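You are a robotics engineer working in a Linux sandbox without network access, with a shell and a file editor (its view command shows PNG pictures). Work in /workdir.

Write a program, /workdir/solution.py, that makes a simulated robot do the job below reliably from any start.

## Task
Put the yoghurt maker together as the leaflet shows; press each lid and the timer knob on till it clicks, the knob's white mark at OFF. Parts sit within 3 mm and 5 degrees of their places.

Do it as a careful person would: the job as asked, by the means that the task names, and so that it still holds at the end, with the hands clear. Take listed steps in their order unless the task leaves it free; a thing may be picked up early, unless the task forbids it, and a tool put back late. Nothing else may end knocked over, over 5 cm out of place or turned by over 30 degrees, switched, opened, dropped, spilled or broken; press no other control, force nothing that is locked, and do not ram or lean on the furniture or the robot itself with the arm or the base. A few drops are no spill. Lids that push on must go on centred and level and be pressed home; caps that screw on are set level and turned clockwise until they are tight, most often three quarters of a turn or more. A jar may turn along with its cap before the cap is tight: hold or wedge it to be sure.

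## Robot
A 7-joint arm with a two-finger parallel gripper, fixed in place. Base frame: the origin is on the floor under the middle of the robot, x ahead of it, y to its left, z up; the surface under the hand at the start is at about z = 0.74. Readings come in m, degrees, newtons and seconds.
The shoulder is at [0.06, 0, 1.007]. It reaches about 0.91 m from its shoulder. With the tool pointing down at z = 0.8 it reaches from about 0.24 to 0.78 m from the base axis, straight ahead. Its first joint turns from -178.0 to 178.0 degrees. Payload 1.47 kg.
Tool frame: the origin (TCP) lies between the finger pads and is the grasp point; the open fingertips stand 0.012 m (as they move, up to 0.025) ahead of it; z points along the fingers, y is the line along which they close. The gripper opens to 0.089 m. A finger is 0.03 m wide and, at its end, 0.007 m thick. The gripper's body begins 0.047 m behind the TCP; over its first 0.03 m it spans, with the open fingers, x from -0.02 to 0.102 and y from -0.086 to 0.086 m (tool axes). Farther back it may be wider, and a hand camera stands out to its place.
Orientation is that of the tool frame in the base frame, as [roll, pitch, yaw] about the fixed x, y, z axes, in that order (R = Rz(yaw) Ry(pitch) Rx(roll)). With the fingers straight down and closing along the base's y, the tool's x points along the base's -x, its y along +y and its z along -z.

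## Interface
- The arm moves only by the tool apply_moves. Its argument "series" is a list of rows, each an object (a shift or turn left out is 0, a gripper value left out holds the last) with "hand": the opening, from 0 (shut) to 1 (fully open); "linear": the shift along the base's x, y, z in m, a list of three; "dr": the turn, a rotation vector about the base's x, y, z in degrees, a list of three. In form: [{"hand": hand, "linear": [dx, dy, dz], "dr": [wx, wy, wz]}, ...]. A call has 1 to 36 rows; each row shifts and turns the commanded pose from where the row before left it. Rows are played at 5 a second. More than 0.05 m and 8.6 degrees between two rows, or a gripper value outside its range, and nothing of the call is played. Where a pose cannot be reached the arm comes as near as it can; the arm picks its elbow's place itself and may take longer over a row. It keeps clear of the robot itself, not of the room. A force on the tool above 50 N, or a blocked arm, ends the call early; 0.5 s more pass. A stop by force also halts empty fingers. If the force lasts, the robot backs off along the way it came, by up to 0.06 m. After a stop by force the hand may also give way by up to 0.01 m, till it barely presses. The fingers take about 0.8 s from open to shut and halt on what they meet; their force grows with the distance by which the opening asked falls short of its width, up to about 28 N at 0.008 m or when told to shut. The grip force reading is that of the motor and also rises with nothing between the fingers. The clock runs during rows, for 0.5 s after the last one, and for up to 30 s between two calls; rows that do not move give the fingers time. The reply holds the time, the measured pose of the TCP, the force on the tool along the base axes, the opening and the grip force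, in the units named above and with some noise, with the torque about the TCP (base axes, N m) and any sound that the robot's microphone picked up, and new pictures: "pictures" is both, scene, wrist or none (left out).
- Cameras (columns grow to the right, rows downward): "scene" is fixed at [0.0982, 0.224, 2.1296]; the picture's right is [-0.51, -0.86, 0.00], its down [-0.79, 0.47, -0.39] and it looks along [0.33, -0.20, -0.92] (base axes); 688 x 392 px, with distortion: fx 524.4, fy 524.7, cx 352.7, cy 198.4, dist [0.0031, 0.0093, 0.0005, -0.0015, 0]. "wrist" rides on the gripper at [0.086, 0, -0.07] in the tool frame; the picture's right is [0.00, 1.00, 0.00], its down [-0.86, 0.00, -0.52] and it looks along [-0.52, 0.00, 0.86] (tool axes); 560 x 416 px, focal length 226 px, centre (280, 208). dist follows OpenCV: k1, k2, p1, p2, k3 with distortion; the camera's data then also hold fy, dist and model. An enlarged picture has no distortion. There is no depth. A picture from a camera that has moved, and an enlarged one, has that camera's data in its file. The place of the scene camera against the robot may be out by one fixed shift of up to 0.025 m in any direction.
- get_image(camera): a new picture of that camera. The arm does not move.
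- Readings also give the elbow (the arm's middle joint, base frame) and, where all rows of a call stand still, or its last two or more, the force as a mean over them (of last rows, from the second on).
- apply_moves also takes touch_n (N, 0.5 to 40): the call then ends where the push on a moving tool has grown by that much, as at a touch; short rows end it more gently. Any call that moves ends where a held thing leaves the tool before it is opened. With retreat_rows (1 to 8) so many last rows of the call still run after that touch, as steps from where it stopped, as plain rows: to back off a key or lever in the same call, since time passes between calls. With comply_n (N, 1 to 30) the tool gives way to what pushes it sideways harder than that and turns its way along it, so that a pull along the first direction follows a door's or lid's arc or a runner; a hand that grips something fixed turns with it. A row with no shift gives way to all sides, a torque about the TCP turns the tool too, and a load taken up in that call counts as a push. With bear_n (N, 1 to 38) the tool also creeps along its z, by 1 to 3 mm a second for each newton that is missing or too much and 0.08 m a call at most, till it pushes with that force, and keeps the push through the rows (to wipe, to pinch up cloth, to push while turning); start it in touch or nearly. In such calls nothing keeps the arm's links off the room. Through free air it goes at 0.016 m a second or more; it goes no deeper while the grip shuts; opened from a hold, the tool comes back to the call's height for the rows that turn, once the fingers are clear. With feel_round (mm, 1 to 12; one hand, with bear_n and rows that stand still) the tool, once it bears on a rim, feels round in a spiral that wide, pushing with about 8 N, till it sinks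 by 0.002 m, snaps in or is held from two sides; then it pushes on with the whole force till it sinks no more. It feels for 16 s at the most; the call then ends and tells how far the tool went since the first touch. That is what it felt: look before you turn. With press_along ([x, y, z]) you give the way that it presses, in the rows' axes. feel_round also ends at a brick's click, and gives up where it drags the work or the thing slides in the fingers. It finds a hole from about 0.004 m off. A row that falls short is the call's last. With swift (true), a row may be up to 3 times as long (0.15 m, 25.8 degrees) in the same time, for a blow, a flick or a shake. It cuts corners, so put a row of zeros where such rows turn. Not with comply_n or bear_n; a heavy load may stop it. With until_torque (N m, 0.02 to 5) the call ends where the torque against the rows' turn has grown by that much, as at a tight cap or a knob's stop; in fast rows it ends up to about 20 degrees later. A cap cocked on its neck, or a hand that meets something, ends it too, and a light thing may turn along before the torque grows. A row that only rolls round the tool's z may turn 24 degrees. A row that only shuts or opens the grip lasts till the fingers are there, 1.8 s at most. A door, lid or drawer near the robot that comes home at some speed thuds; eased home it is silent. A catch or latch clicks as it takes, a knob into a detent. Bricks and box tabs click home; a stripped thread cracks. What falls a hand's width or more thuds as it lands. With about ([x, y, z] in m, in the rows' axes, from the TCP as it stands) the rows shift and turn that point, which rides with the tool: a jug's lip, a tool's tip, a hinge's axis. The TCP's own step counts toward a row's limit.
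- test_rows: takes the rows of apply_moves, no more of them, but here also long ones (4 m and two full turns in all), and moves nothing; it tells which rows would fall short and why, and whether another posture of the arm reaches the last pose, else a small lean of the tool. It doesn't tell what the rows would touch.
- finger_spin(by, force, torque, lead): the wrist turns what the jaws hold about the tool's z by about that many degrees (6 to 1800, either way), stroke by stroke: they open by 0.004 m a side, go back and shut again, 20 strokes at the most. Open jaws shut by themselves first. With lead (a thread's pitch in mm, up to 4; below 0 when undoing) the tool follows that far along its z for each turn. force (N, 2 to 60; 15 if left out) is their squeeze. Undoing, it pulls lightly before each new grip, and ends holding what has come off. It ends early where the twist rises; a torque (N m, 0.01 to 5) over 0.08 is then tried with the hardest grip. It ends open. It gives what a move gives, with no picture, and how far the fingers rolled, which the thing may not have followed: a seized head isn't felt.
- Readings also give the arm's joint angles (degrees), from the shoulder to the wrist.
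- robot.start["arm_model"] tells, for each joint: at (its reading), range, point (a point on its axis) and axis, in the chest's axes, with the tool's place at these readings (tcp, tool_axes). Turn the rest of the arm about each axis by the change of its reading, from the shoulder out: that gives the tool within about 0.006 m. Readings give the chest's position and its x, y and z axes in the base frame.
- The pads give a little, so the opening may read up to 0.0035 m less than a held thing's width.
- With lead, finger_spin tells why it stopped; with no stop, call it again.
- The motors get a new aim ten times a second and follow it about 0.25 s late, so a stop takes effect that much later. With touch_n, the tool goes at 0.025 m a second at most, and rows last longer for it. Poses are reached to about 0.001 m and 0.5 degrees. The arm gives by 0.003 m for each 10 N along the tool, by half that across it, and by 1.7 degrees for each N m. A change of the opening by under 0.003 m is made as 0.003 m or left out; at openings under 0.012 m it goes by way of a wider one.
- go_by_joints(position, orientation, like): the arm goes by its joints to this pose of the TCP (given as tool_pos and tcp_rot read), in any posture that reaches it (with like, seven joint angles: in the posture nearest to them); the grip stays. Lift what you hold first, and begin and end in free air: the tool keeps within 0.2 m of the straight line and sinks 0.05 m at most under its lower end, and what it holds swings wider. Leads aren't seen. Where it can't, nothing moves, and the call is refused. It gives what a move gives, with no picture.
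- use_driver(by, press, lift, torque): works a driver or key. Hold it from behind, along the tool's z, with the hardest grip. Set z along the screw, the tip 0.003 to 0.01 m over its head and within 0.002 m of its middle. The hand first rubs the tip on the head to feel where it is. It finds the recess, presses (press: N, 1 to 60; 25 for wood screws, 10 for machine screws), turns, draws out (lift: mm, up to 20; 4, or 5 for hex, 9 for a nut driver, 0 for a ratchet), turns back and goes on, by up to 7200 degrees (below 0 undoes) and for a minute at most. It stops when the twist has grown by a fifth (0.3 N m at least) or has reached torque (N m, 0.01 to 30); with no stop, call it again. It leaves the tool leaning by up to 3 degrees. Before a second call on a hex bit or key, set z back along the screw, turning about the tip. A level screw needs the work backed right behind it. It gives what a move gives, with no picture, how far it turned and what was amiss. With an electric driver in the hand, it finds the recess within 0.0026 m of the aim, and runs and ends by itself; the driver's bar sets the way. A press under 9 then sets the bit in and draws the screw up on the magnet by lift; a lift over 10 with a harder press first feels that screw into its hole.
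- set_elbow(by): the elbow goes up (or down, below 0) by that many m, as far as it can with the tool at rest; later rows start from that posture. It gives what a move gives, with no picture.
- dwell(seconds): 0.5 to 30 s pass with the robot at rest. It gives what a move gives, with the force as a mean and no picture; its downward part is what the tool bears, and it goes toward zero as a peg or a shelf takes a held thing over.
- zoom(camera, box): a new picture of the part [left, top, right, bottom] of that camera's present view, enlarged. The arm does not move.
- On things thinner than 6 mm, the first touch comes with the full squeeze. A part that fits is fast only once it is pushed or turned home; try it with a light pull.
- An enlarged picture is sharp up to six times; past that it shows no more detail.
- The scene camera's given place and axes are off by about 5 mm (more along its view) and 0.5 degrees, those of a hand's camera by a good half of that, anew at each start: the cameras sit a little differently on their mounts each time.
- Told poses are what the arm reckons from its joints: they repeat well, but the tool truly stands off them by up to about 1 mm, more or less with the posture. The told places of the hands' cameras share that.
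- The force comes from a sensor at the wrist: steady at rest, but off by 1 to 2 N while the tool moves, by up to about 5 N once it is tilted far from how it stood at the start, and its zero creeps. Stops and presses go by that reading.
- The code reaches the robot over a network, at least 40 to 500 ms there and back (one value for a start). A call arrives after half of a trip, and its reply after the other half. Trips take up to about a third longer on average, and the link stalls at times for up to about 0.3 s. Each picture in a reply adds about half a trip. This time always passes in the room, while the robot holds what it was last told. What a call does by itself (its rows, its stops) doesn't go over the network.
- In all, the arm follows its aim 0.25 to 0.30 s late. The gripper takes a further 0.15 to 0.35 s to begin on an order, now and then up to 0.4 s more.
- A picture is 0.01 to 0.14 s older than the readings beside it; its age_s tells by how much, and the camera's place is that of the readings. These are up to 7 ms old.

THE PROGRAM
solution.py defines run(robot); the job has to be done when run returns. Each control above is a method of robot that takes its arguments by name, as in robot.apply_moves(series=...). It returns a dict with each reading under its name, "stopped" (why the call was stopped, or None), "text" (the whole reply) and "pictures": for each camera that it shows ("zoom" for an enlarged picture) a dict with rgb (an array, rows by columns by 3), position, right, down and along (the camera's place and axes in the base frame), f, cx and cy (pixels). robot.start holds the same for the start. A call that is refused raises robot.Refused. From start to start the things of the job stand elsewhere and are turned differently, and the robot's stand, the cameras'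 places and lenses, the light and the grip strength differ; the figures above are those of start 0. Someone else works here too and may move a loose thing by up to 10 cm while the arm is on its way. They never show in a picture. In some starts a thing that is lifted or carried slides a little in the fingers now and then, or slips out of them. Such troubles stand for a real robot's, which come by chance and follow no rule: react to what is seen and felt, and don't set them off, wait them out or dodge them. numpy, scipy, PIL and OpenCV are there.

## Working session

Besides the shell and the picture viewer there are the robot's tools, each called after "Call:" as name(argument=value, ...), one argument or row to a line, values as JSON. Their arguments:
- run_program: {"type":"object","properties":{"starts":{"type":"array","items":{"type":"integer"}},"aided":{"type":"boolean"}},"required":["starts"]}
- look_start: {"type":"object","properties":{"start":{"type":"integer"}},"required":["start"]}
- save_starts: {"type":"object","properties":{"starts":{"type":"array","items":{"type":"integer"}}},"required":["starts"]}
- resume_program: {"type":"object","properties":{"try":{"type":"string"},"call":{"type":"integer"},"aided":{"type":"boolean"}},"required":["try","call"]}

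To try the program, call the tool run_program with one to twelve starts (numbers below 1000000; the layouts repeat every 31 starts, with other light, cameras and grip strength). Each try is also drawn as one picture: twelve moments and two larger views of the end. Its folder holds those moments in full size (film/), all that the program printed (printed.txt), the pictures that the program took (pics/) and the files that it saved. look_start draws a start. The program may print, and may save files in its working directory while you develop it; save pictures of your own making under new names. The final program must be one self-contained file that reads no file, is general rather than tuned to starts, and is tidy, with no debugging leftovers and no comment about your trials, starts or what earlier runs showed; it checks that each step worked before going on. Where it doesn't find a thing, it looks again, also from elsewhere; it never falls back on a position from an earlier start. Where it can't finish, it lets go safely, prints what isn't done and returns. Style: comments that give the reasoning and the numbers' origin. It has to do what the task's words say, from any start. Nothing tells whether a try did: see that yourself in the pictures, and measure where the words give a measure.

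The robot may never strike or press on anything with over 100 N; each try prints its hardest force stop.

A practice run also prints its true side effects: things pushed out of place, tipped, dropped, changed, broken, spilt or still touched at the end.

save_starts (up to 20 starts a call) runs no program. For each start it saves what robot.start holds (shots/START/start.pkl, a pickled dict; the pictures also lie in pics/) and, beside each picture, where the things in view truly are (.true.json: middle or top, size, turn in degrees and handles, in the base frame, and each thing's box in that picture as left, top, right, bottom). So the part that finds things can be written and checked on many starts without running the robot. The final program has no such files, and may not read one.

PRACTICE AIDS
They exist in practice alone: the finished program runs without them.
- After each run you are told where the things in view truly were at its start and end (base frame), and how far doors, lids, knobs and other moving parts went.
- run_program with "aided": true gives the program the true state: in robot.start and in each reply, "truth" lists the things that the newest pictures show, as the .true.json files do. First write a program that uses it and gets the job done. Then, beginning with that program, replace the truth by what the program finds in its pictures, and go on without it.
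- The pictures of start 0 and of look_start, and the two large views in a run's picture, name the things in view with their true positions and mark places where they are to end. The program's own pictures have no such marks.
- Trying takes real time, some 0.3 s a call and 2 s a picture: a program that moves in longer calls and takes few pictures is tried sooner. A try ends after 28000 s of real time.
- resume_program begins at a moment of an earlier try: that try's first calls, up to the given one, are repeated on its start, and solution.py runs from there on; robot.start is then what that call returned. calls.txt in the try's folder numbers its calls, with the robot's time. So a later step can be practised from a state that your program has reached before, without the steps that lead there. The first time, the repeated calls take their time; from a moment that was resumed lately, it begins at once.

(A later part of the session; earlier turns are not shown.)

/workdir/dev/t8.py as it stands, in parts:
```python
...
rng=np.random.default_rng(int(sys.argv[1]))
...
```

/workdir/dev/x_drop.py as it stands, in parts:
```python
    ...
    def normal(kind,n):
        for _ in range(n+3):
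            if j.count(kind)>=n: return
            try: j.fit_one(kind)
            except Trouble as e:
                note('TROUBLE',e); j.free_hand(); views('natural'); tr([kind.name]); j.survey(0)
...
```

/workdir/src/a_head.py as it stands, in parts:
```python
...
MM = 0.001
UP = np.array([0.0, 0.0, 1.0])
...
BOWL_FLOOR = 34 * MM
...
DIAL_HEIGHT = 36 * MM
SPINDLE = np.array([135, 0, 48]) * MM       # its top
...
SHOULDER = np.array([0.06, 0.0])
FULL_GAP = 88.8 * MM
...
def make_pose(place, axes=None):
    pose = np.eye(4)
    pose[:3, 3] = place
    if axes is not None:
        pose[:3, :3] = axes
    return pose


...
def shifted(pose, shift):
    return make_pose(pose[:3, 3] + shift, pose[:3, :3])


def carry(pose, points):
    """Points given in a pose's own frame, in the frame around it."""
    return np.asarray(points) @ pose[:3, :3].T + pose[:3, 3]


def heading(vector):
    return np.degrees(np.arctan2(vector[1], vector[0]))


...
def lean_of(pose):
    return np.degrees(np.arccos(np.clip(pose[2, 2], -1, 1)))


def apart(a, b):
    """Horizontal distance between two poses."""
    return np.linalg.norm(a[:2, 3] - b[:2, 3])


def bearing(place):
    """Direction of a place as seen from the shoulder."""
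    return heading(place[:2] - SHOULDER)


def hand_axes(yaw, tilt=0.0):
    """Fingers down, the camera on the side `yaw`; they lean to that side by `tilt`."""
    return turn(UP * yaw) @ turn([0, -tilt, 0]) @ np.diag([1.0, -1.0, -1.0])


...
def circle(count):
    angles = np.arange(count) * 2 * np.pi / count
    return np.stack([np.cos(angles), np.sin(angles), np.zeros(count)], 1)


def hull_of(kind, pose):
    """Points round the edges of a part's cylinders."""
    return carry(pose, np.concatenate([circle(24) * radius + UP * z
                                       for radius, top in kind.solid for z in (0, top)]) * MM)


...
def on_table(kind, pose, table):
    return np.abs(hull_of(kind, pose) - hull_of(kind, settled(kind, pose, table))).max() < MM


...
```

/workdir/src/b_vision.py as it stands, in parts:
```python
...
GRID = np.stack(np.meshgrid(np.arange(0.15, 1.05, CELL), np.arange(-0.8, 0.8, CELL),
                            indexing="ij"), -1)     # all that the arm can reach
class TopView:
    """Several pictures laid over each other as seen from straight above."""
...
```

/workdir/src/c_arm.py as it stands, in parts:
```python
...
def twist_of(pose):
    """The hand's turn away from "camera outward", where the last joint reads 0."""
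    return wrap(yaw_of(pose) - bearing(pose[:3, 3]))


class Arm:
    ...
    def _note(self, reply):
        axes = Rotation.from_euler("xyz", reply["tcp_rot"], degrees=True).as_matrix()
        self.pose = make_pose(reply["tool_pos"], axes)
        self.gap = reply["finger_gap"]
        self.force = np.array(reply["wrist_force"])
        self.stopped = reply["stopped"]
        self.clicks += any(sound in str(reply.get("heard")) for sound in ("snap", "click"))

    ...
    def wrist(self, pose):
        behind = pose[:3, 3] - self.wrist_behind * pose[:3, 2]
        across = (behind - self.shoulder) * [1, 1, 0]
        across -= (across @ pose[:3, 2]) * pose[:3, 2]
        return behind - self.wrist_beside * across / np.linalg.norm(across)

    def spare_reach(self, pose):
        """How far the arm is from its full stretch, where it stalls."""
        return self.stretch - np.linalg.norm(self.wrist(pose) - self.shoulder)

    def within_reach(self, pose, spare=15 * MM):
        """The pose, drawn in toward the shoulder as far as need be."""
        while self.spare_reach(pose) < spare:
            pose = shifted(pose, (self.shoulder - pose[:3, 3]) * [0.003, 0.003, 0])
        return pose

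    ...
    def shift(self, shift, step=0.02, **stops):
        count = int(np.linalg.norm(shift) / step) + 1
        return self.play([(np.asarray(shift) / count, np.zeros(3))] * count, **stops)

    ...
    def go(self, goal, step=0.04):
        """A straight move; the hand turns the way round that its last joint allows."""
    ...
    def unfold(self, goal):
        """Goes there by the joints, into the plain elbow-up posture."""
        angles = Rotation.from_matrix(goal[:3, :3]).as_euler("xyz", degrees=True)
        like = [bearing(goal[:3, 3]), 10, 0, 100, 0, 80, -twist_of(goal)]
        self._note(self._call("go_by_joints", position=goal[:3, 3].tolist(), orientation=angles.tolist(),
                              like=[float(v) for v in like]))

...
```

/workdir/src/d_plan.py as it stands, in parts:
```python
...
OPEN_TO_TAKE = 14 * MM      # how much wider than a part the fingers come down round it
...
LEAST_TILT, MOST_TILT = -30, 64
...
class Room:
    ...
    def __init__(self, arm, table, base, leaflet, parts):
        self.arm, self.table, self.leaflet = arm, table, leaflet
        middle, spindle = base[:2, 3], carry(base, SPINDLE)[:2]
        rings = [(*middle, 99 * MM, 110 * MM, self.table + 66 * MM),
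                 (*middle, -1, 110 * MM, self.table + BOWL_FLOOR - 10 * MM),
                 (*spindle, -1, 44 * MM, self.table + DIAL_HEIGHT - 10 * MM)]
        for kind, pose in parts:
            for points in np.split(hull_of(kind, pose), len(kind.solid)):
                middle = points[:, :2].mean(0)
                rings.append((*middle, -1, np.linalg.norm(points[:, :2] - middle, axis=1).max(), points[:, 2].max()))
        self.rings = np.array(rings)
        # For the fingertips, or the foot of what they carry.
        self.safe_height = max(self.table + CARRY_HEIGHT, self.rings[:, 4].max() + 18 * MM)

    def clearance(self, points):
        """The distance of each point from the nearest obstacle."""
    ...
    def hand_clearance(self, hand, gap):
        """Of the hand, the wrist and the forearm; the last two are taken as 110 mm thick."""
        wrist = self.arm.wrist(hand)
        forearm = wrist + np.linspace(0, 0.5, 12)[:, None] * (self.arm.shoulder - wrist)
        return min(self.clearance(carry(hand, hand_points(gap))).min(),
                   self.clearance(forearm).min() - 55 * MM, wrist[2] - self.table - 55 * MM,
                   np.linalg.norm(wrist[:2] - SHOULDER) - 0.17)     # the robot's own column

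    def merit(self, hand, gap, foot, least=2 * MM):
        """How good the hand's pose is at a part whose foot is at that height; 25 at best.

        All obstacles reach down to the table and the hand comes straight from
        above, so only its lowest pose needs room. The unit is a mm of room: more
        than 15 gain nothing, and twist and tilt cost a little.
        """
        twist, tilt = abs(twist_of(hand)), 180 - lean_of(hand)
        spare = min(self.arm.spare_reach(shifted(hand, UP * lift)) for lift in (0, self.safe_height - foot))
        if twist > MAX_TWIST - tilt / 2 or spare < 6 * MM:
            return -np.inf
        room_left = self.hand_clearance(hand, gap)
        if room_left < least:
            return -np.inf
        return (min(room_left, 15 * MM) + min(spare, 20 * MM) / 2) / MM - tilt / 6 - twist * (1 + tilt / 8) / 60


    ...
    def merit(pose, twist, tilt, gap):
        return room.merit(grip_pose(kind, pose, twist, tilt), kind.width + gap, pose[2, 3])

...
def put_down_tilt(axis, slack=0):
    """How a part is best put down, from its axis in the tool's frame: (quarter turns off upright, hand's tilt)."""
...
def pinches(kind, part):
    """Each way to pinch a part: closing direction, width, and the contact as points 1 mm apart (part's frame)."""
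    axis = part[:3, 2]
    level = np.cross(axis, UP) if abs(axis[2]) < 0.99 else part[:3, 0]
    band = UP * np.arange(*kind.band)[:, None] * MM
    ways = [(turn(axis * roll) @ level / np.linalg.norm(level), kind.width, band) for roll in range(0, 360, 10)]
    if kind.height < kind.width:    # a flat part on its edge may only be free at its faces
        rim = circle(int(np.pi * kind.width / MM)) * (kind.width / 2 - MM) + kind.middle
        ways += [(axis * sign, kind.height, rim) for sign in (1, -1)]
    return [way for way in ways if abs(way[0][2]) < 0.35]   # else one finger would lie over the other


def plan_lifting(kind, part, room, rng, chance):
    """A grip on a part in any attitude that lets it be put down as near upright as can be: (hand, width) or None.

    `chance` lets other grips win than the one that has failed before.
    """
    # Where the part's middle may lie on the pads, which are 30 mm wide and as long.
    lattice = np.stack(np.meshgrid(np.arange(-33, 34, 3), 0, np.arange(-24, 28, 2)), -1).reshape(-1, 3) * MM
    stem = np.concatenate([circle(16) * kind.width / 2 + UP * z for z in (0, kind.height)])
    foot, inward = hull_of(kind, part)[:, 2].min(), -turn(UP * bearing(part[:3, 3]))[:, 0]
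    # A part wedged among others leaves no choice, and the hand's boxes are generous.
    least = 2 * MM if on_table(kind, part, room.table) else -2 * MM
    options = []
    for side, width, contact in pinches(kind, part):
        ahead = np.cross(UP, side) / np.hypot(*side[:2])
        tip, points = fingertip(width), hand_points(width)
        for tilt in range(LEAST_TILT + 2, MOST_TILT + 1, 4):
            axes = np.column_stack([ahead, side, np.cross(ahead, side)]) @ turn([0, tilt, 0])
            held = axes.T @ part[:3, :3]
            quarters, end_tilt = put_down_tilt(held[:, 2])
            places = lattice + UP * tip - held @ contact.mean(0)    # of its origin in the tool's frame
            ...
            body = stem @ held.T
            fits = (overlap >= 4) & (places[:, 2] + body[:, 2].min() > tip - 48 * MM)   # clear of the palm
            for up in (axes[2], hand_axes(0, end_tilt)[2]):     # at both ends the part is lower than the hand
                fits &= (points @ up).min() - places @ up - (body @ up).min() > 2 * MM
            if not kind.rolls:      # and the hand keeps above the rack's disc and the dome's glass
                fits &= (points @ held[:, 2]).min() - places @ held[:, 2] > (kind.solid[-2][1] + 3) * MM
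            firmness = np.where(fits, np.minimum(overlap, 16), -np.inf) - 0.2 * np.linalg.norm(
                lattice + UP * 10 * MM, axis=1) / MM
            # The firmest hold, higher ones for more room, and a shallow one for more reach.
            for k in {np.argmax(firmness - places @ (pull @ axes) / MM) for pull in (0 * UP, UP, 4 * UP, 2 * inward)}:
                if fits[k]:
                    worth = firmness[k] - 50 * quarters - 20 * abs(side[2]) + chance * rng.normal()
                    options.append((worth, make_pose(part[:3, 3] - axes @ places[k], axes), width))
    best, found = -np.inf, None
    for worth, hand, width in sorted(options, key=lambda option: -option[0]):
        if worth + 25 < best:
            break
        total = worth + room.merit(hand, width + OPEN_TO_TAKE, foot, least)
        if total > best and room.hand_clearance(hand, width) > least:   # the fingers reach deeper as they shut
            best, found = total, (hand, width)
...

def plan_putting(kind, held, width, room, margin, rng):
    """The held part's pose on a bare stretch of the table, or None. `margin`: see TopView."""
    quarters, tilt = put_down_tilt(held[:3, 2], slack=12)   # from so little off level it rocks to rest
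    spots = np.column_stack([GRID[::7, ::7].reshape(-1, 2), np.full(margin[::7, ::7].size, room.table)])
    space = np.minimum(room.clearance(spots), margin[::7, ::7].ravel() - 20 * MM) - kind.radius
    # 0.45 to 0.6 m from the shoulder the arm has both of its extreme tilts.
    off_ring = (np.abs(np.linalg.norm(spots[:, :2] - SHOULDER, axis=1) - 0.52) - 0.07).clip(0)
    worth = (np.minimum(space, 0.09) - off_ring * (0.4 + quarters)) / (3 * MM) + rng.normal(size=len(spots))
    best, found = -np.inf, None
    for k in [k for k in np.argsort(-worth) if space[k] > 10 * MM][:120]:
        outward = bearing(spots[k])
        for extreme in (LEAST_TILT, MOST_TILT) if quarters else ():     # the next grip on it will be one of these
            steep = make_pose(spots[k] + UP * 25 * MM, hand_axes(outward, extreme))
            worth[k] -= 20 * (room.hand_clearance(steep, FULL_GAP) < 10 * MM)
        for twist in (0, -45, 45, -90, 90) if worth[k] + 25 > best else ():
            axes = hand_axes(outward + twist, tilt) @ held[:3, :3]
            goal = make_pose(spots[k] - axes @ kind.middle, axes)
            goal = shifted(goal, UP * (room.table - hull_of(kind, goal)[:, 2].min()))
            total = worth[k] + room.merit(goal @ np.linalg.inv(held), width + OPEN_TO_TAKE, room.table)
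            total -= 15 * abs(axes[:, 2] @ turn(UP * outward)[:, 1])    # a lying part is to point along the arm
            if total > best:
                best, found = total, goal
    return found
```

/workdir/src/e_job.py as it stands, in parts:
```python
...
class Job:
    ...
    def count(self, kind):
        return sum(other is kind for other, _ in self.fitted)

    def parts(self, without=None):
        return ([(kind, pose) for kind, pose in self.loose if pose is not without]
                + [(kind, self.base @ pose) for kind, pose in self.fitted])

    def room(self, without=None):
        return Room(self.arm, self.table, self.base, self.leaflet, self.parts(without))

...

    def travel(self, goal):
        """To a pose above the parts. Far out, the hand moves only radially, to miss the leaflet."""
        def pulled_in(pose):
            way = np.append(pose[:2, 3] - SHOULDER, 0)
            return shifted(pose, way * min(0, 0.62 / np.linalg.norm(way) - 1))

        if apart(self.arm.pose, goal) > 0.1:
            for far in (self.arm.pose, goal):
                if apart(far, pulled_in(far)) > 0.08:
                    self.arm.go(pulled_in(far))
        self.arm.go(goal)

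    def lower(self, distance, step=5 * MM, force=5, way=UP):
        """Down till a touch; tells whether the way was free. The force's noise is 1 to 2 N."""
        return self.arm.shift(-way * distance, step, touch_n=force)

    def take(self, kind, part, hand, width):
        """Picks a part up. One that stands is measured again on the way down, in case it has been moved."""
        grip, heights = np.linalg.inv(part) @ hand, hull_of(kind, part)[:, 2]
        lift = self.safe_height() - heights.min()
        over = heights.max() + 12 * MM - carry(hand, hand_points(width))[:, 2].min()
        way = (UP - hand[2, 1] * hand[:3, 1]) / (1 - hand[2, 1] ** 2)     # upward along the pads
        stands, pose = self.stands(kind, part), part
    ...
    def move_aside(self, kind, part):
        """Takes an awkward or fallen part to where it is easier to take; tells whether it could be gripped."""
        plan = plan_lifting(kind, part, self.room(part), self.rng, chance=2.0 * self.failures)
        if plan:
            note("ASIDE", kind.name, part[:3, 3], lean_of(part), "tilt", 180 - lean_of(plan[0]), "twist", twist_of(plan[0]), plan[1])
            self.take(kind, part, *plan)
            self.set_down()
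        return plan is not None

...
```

View /workdir/v/a.png

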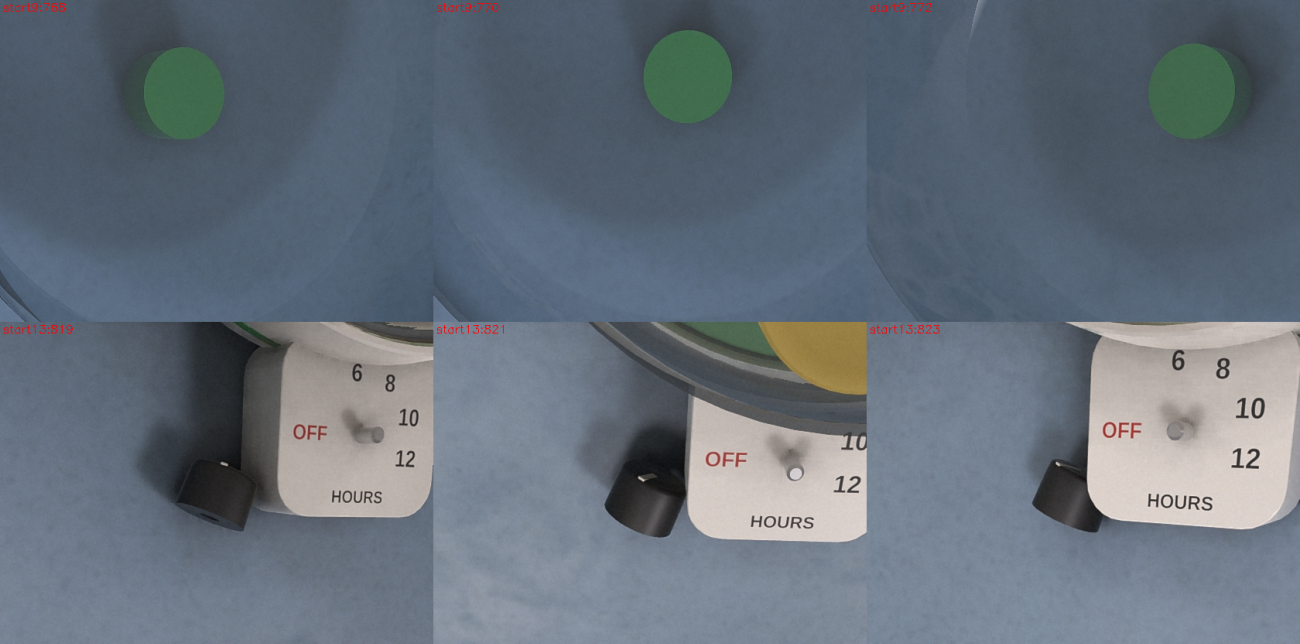

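```bash
cd /workdir && cat > dev/sub.py <<'E'
def sub(f,pairs):
    f='/workdir/src/'+f; s=open(f).read()
    for a,b in pairs:
        assert s.count(a)==1,(f,a,s.count(a))
        s=s.replace(a,b)
    open(f,'w').write(s)
def between(f,a,b,new):
    f='/workdir/src/'+f; s=open(f).read(); i=s.index(a); j=s.index(b,i) if b else len(s)
    open(f,'w').write(s[:i]+new+s[j:])
E
python3 - <<'E'
exec(open('/workdir/dev/sub.py').read())
sub('d_plan.py',[
('''        middle, spindle = base[:2, 3], carry(base, SPINDLE)[:2]
        rings = [(*middle, 99 * MM, 110 * MM, self.table + 66 * MM),
                 (*middle, -1, 110 * MM, self.table + BOWL_FLOOR - 10 * MM),
                 (*spindle, -1, 44 * MM, self.table + DIAL_HEIGHT - 10 * MM)]
''','''        rings = [(*base[:2, 3], 99 * MM, 110 * MM, table + 66 * MM), (*base[:2, 3], -1, 110 * MM, table + BOWL_FLOOR)]
        # The timer's box is 74 mm wide and ends 31 mm past the spindle.
        rings += [(*carry(base, [x * MM, y * MM, 0])[:2], -1, 20 * MM, table + DIAL_HEIGHT - 3 * MM)
                  for x in (112, 129, 146) for y in (-17, 0, 17)]
'''),
('''                   self.clearance(forearm).min() - 55 * MM, wrist[2] - self.table - 55 * MM,
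                   np.linalg.norm(wrist[:2] - SHOULDER) - 0.17)     # the robot's own column
''','''                   self.clearance(forearm).min() - 55 * MM, wrist[2] - self.table - 55 * MM)
'''),
('''        spare = min(self.arm.spare_reach(shifted(hand, UP * lift)) for lift in (0, self.safe_height - foot))
''','''        spare = min([self.arm.spare_fold(hand)]
                    + [self.arm.spare_reach(shifted(hand, UP * lift)) for lift in (0, self.safe_height - foot)])
'''),
('''    if kind.height < kind.width:    # a flat part on its edge may only be free at its faces
        rim = circle(int(np.pi * kind.width / MM)) * (kind.width / 2 - MM) + kind.middle
        ways += [(axis * sign, kind.height, rim) for sign in (1, -1)]
''','''    if kind.rolls:      # one that has rolled against something may only be free at its ends
        radius = kind.width / 2 - 5 * MM
        rim = circle(int(2 * np.pi * radius / MM)) * radius + kind.middle
        ways += [(axis * sign, kind.height, rim) for sign in (1, -1)]
'''),
('''def plan_lifting(kind, part, room, rng, chance):''','''def plan_lifting(kind, part, room, rng, failures):'''),
('''    `chance` lets other grips win than the one that has failed before.
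''','''    After failures, chance lets other grips win than the one that was tried.
'''),
('''    # A part wedged among others leaves no choice, and the hand's boxes are generous.
    least = 2 * MM if on_table(kind, part, room.table) else -2 * MM
''','''    # A fallen part may leave no choice; the hand's boxes are generous, and it stops at a touch.
    least = 2 * MM if lean_of(part) < 1 and not failures else -min(failures, 4) * MM
'''),
('''            # The firmest hold, higher ones for more room, and a shallow one for more reach.
            for k in {np.argmax(firmness - places @ (pull @ axes) / MM) for pull in (0 * UP, UP, 4 * UP, 2 * inward)}:
''','''            # The firmest hold; higher and sideways ones for more room, a shallow one for more reach.
            pulls = (0 * UP, UP, 4 * UP, 2 * inward, ahead, -ahead, 3 * ahead, -3 * ahead)
            for k in {np.argmax(firmness - places @ (pull @ axes) / MM) for pull in pulls}:
'''),
('chance * rng.normal()','2 * failures * rng.normal()'),
])
between('d_plan.py','def plan_putting(',None,'''def plan_putting(kind, held, width, room, margin, rng):
    """The held part's pose on a bare stretch of the table, or None. `margin`: see TopView."""
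    quarters, tilt = put_down_tilt(held[:3, 2], slack=12)   # from so little off level it rocks to rest
    cells, margin = GRID[::7, ::7].reshape(-1, 2), margin[::7, ::7].ravel()
    spots = np.column_stack([cells, np.full(len(cells), room.table)])
    space, distance = room.clearance(spots) - kind.radius, np.linalg.norm(cells - SHOULDER, axis=1)
    usable = (space > 10 * MM) & (margin > kind.radius + 40 * MM) & (distance > 0.3) & (distance < 0.7)
    # Room for the next grip, far from the edge in case it rolls, and in reach of an upright hand.
    worth = (np.minimum(space, 0.08) / 3 + np.minimum(margin, 0.25) / 8 - (distance - 0.6).clip(0) / 4) / MM
    worth += rng.normal(size=len(spots))
    best, found = -np.inf, None
    for k in sorted(np.flatnonzero(usable), key=lambda k: -worth[k]):
        for twist in (0, -45, 45, -90, 90) if worth[k] + 25 > best else ():
            axes = hand_axes(bearing(spots[k]) + twist, tilt) @ held[:3, :3]
            goal = make_pose(spots[k] - axes @ kind.middle, axes)
            goal = shifted(goal, UP * (room.table - hull_of(kind, goal)[:, 2].min()))
            total = worth[k] + room.merit(goal @ np.linalg.inv(held), width + OPEN_TO_TAKE, room.table)
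            if quarters and total > best:   # to stand it up, the hand must come along it at an extreme tilt
                hands = [make_pose(spots[k] + UP * 25 * MM, hand_axes(heading(axes[:, 2] * sign), extreme))
                         for sign, extreme in ((1, LEAST_TILT), (-1, MOST_TILT))]
                total += max([-20] + [room.merit(hand, FULL_GAP, room.table, 10 * MM) for hand in hands]) - 25
            if total > best:
                best, found = total, goal
    return found


''')
sub('c_arm.py',[
('''        self.stopped = reply["stopped"]
''','''        self.joints = reply["joint angles"]
        self.stopped = reply["stopped"]
'''),
('''    def within_reach(''','''    def spare_fold(self, pose):
        """The same toward the shoulder: a tilted hand folds the elbow and the wrist to their ends sooner."""
        tilt = np.degrees(np.arcsin(pose[2, 0]))
        return np.linalg.norm(self.wrist(pose)[:2] - SHOULDER) - 0.17 - 2 * MM * max(tilt, 0)

    def is_wound_up(self):
        """Near full stretch or a straight wrist, the arm's two rolling joints drift toward their ends."""
        return max(abs(self.joints[2]), abs(self.joints[4])) > 65

    def within_reach('''),
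('''        like = [bearing(goal[:3, 3]), 10, 0, 100, 0, 80, -twist_of(goal)]
''','''        like = [bearing(goal[:3, 3]), 15, 0, 105, 0, 60 - np.degrees(np.arcsin(goal[2, 0])), -twist_of(goal)]
'''),
])
between('e_job.py','    def travel(self, goal):','    def lower(','''    def travel(self, goal):
        """To a pose above the parts. Far out, the hand moves only radially, to miss the leaflet.

        A straight move that changes the tilt by much would wind the wrist up, so
        that goes by the joints; the tool may then sink by 50 mm and starts higher.
        """
        def pulled_in(pose, lift=0.0):
            way = np.append(pose[:2, 3] - SHOULDER, 0)
            pose = shifted(pose, way * min(0, 0.62 / np.linalg.norm(way) - 1) + UP * lift)
            return self.arm.within_reach(pose)

        start = self.arm.pose
        if self.arm.is_wound_up() or abs(goal[2, 0] - start[2, 0]) > 0.6:
            self.arm.shift((pulled_in(start, 60 * MM) - start)[:3, 3], 0.03)
            self.arm.unfold(pulled_in(goal, 60 * MM))
        elif apart(start, goal) > 0.1:
            for far in (start, goal):
                if apart(far, pulled_in(far)) > 0.08:
                    self.arm.go(pulled_in(far))
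        self.arm.go(goal)

''')
sub('e_job.py',[('self.rng, chance=2.0 * self.failures)','self.rng, self.failures)')])
E
python3 dev/t8.py 1 010_start9 010_start2 011_start4 | cut -c10-; grep -h -A1 " hold " runs/012_*/out.txt | grep -B1 "TRUTH OFF" | grep -v "^--" | paste - - | cut -c1-130 | head -20
```

```text
9 jar 90 R=0.48 dir=18: [4/18 w54 -> 4/0 R=0.42 lean 90] [-28/0 w54 -> 62/-46 R=0.53 lean 0] 2.6s
9 jar 90 R=0.45 dir=-0: [0/-0 w54 -> 0/0 R=0.45 lean 90] [-28/0 w54 -> 62/46 R=0.54 lean 0] 2.1s
9 jar 90 R=0.24 dir=-50: [-28/-43 w54 -> 62/0 R=0.58 lean 0] 0.6s
9 jar 180 R=0.37 dir=16: [-28/-6 w54 -> 62/-46 R=0.49 lean 90] [-28/-44 w54 -> 62/0 R=0.59 lean 0] 3.4s
9 lid 180 R=0.72 dir=49: [60/1 w59 -> -30/88 R=0.55 lean 90] [-28/-88 w59 -> 62/0 R=0.60 lean 0] 4.8s
9 lid 180 R=0.46 dir=-46: [-28/-4 w59 -> 62/-47 R=0.58 lean 90] [-28/-38 w59 -> 62/0 R=0.59 lean 0] 4.7s
9 lid 90 R=0.41 dir=40: [-28/38 w59 -> 62/0 R=0.60 lean 0] 0.9s
9 knob 90 R=0.39 dir=75: [0/-17 w19 -> 0/-90 R=0.52 lean 90] [-28/0 w28 -> 62/0 R=0.59 lean 0] 3.9s
9 knob 180 R=0.37 dir=12: [-28/-25 w28 -> 62/-47 R=0.54 lean 90] [-28/-44 w28 -> 62/0 R=0.60 lean 0] 4.3s
9 jar 0 R=0.37 dir=18: [0/-1 w54 -> 0/0 R=0.44 lean 0] 0.7s
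9 rack 0 R=0.66 dir=25: [0/5 w16 -> 0/0 R=0.52 lean 0] 1.4s
9 dome 0 R=0.69 dir=-28: [4/-1 w31 -> 4/0 R=0.46 lean 0] 0.5s
2 jar 90 R=0.38 dir=175: [0/-5 w54 -> 0/90 R=0.62 lean 90] [-28/-89 w54 -> 62/0 R=0.60 lean 0] 4.0s
2 jar 90 R=0.51 dir=178: [0/-2 w54 -> 0/90 R=0.56 lean 90] [-28/-89 w54 -> 62/0 R=0.58 lean 0] 4.6s
2 jar 90 R=0.56 dir=179: [0/-1 w54 -> 0/-90 R=0.43 lean 90] [-28/89 w54 -> 62/0 R=0.58 lean 0] 2.4s
2 jar 180 R=0.49 dir=42: [-28/-13 w54 -> 62/47 R=0.55 lean 90] [-28/44 w54 -> 62/0 R=0.60 lean 0] 4.8s
2 lid 180 R=0.37 dir=-18: [-28/23 w59 -> 62/-47 R=0.55 lean 90] [-28/-44 w59 -> 62/0 R=0.59 lean 0] 3.4s
2 lid 180 R=0.31 dir=-43: [-28/13 w59 -> 62/-47 R=0.53 lean 90] [-28/-44 w59 -> 62/0 R=0.60 lean 0] 3.2s
2 lid 90 R=0.54 dir=9: [8/-82 w14 -> 0/-90 R=0.48 lean 90] [-28/0 w59 -> 62/0 R=0.59 lean 0] 2.5s
2 knob 90 R=0.36 dir=103: [-28/99 w28 -> 62/0 R=0.59 lean 0] 1.1s
2 knob 180 R=0.37 dir=13: [-28/-9 w28 -> 62/-47 R=0.56 lean 90] [-28/-44 w28 -> 62/0 R=0.59 lean 0] 4.1s
2 jar 0 R=0.37 dir=56: [0/4 w54 -> 0/0 R=0.60 lean 0] 0.7s
2 rack 0 R=0.70 dir=22: [4/-5 w16 -> 4/0 R=0.61 lean 0] 1.1s
2 dome 0 R=0.82 dir=-29: [36/-1 w31 -> 36/0 R=0.53 lean 0] 1.2s
4 jar 90 R=0.35 dir=99: [-28/90 w54 -> 62/0 R=0.58 lean 0] 0.8s
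4 jar 90 R=0.39 dir=-6: [-28/-5 w54 -> 62/-46 R=0.55 lean 0] 0.9s
4 jar 90 R=0.47 dir=-6: [-28/-5 w54 -> 62/-46 R=0.60 lean 0] 1.0s
4 jar 180 R=0.50 dir=-174: [-28/2 w54 -> 62/46 R=0.56 lean 90] [-28/45 w54 -> 62/46 R=0.57 lean 0] 3.7s
4 lid 180 R=0.61 dir=-53: [-28/48 w59 -> 62/-47 R=0.56 lean 90] [-28/-44 w59 -> 62/0 R=0.58 lean 0] 3.2s
4 lid 180 R=0.56 dir=-47: [-28/26 w59 -> 62/-47 R=0.53 lean 90] [-28/-44 w59 -> 62/0 R=0.58 lean 0] 3.9s
4 lid 90 R=0.72 dir=60: [8/-31 w14 -> 0/-90 R=0.39 lean 90] [-28/0 w59 -> 62/0 R=0.59 lean 0] 2.3s
4 knob 90 R=0.30 dir=160: [0/-21 w28 -> 0/90 R=0.50 lean 90] [-28/-88 w28 -> 62/0 R=0.60 lean 0] 4.4s
4 knob 180 R=0.38 dir=-21: [-28/25 w28 -> 62/47 R=0.55 lean 90] [-28/44 w28 -> 62/0 R=0.60 lean 0] 3.4s
4 jar 0 R=0.30 dir=17: [0/-3 w54 -> 0/0 R=0.56 lean 0] 0.6s
4 rack 0 R=0.64 dir=16: [0/-2 w16 -> 0/0 R=0.59 lean 0] 1.2s
4 dome 0 R=0.69 dir=-34: [4/-2 w31 -> 4/0 R=0.51 lean 0] 0.4s
[263] hold jar 0.17 [ 0.   -0.31  0.  ] 0.99 52.9	[263]   TRUTH OFF [ 1.93 -0.01  0.87] 1 0
[282] hold jar 4.67 [ 0.    2.13 -0.  ] 0.65 52.9	[282]   TRUTH OFF [0.44 0.19 3.55] 0 0
[286] hold jar 4.85 [-0.   -0.83 -0.  ] 0.55 52.9	[286]   TRUTH OFF [0.65 0.03 3.54] 0 0
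[769] hold dome 0.2 [ 0.   -0.38  0.  ] 0.95 31.3	[769]   TRUTH OFF [2.07 0.   1.32] 3 0
[844] hold knob 0.56 [-0.   -1.95 -0.  ] 0.99 27.5	[844]   TRUTH OFF [ 3.53  0.68 -1.43] 2 0
[120] hold jar 0.36 [ 0.   -0.27  0.  ] 0.89 52.8	[120]   TRUTH OFF [1.31 0.49 2.34] 1 0
[139] hold jar 3.33 [ 0.   -2.06 -0.  ] 0.67 52.8	[139]   TRUTH OFF [0.5  0.18 4.37] 0 0
[143] hold jar 3.02 [0.   2.29 0.  ] 0.52 52.8	[143]   TRUTH OFF [0.67 0.11 4.53] 0 0
[207] hold jar 0.85 [-0.    1.83 -0.  ] 0.87 54.0	[207]   TRUTH OFF [0.82 1.99 1.43] 0 0
[210] hold jar 0.71 [-0.   -0.61 -0.  ] 0.94 53.6	[210]   TRUTH OFF [0.42 0.86 2.15] 0 0
[275] hold jar 0.53 [0.   1.02 0.  ] 0.94 53.6	[275]   TRUTH OFF [ 0.93 -0.07  2.68] 1 0
[476] hold lid 0.12 [-0.   -0.13 -0.  ] 0.88 58.3	[476]   TRUTH OFF [ 0.87 -0.52  2.  ] 0 0
[574] hold dome 0.2 [ 0.   -0.55 -0.  ] 0.97 31.9	[574]   TRUTH OFF [ 2.19 -1.51  0.61] 5 0
[184] hold jar 0.76 [-0.   -1.34 -0.  ] 0.78 53.6	[184]   TRUTH OFF [ 1.91 -0.61  0.59] 0 0
[310] hold lid 0.67 [-0.    0.52  0.  ] 0.99 58.9	[310]   TRUTH OFF [ 0.9  -0.2   1.94] 180 180
[312] hold lid 0.76 [-0.   0.8  0. ] 1.0 58.9	[312]   TRUTH OFF [1.76 0.67 1.41] 90 90
```

```bash
cd /workdir && ls && wc -l src/*.py && cat dev/build.sh
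```

```text
__pycache__
dev
pics
runs
shots
solution.py
src
src_v1
start0
v
  249 src/a_head.py
  589 src/b_vision.py
  140 src/c_arm.py
  203 src/d_plan.py
  547 src/e_job.py
 1728 total
#!/bin/bash
cd /workdir; cat src/[a-e]_*.py > solution.py; for f in "$@"; do cat dev/$f.py >> solution.py; done; python3 -m py_compile solution.py; date
```

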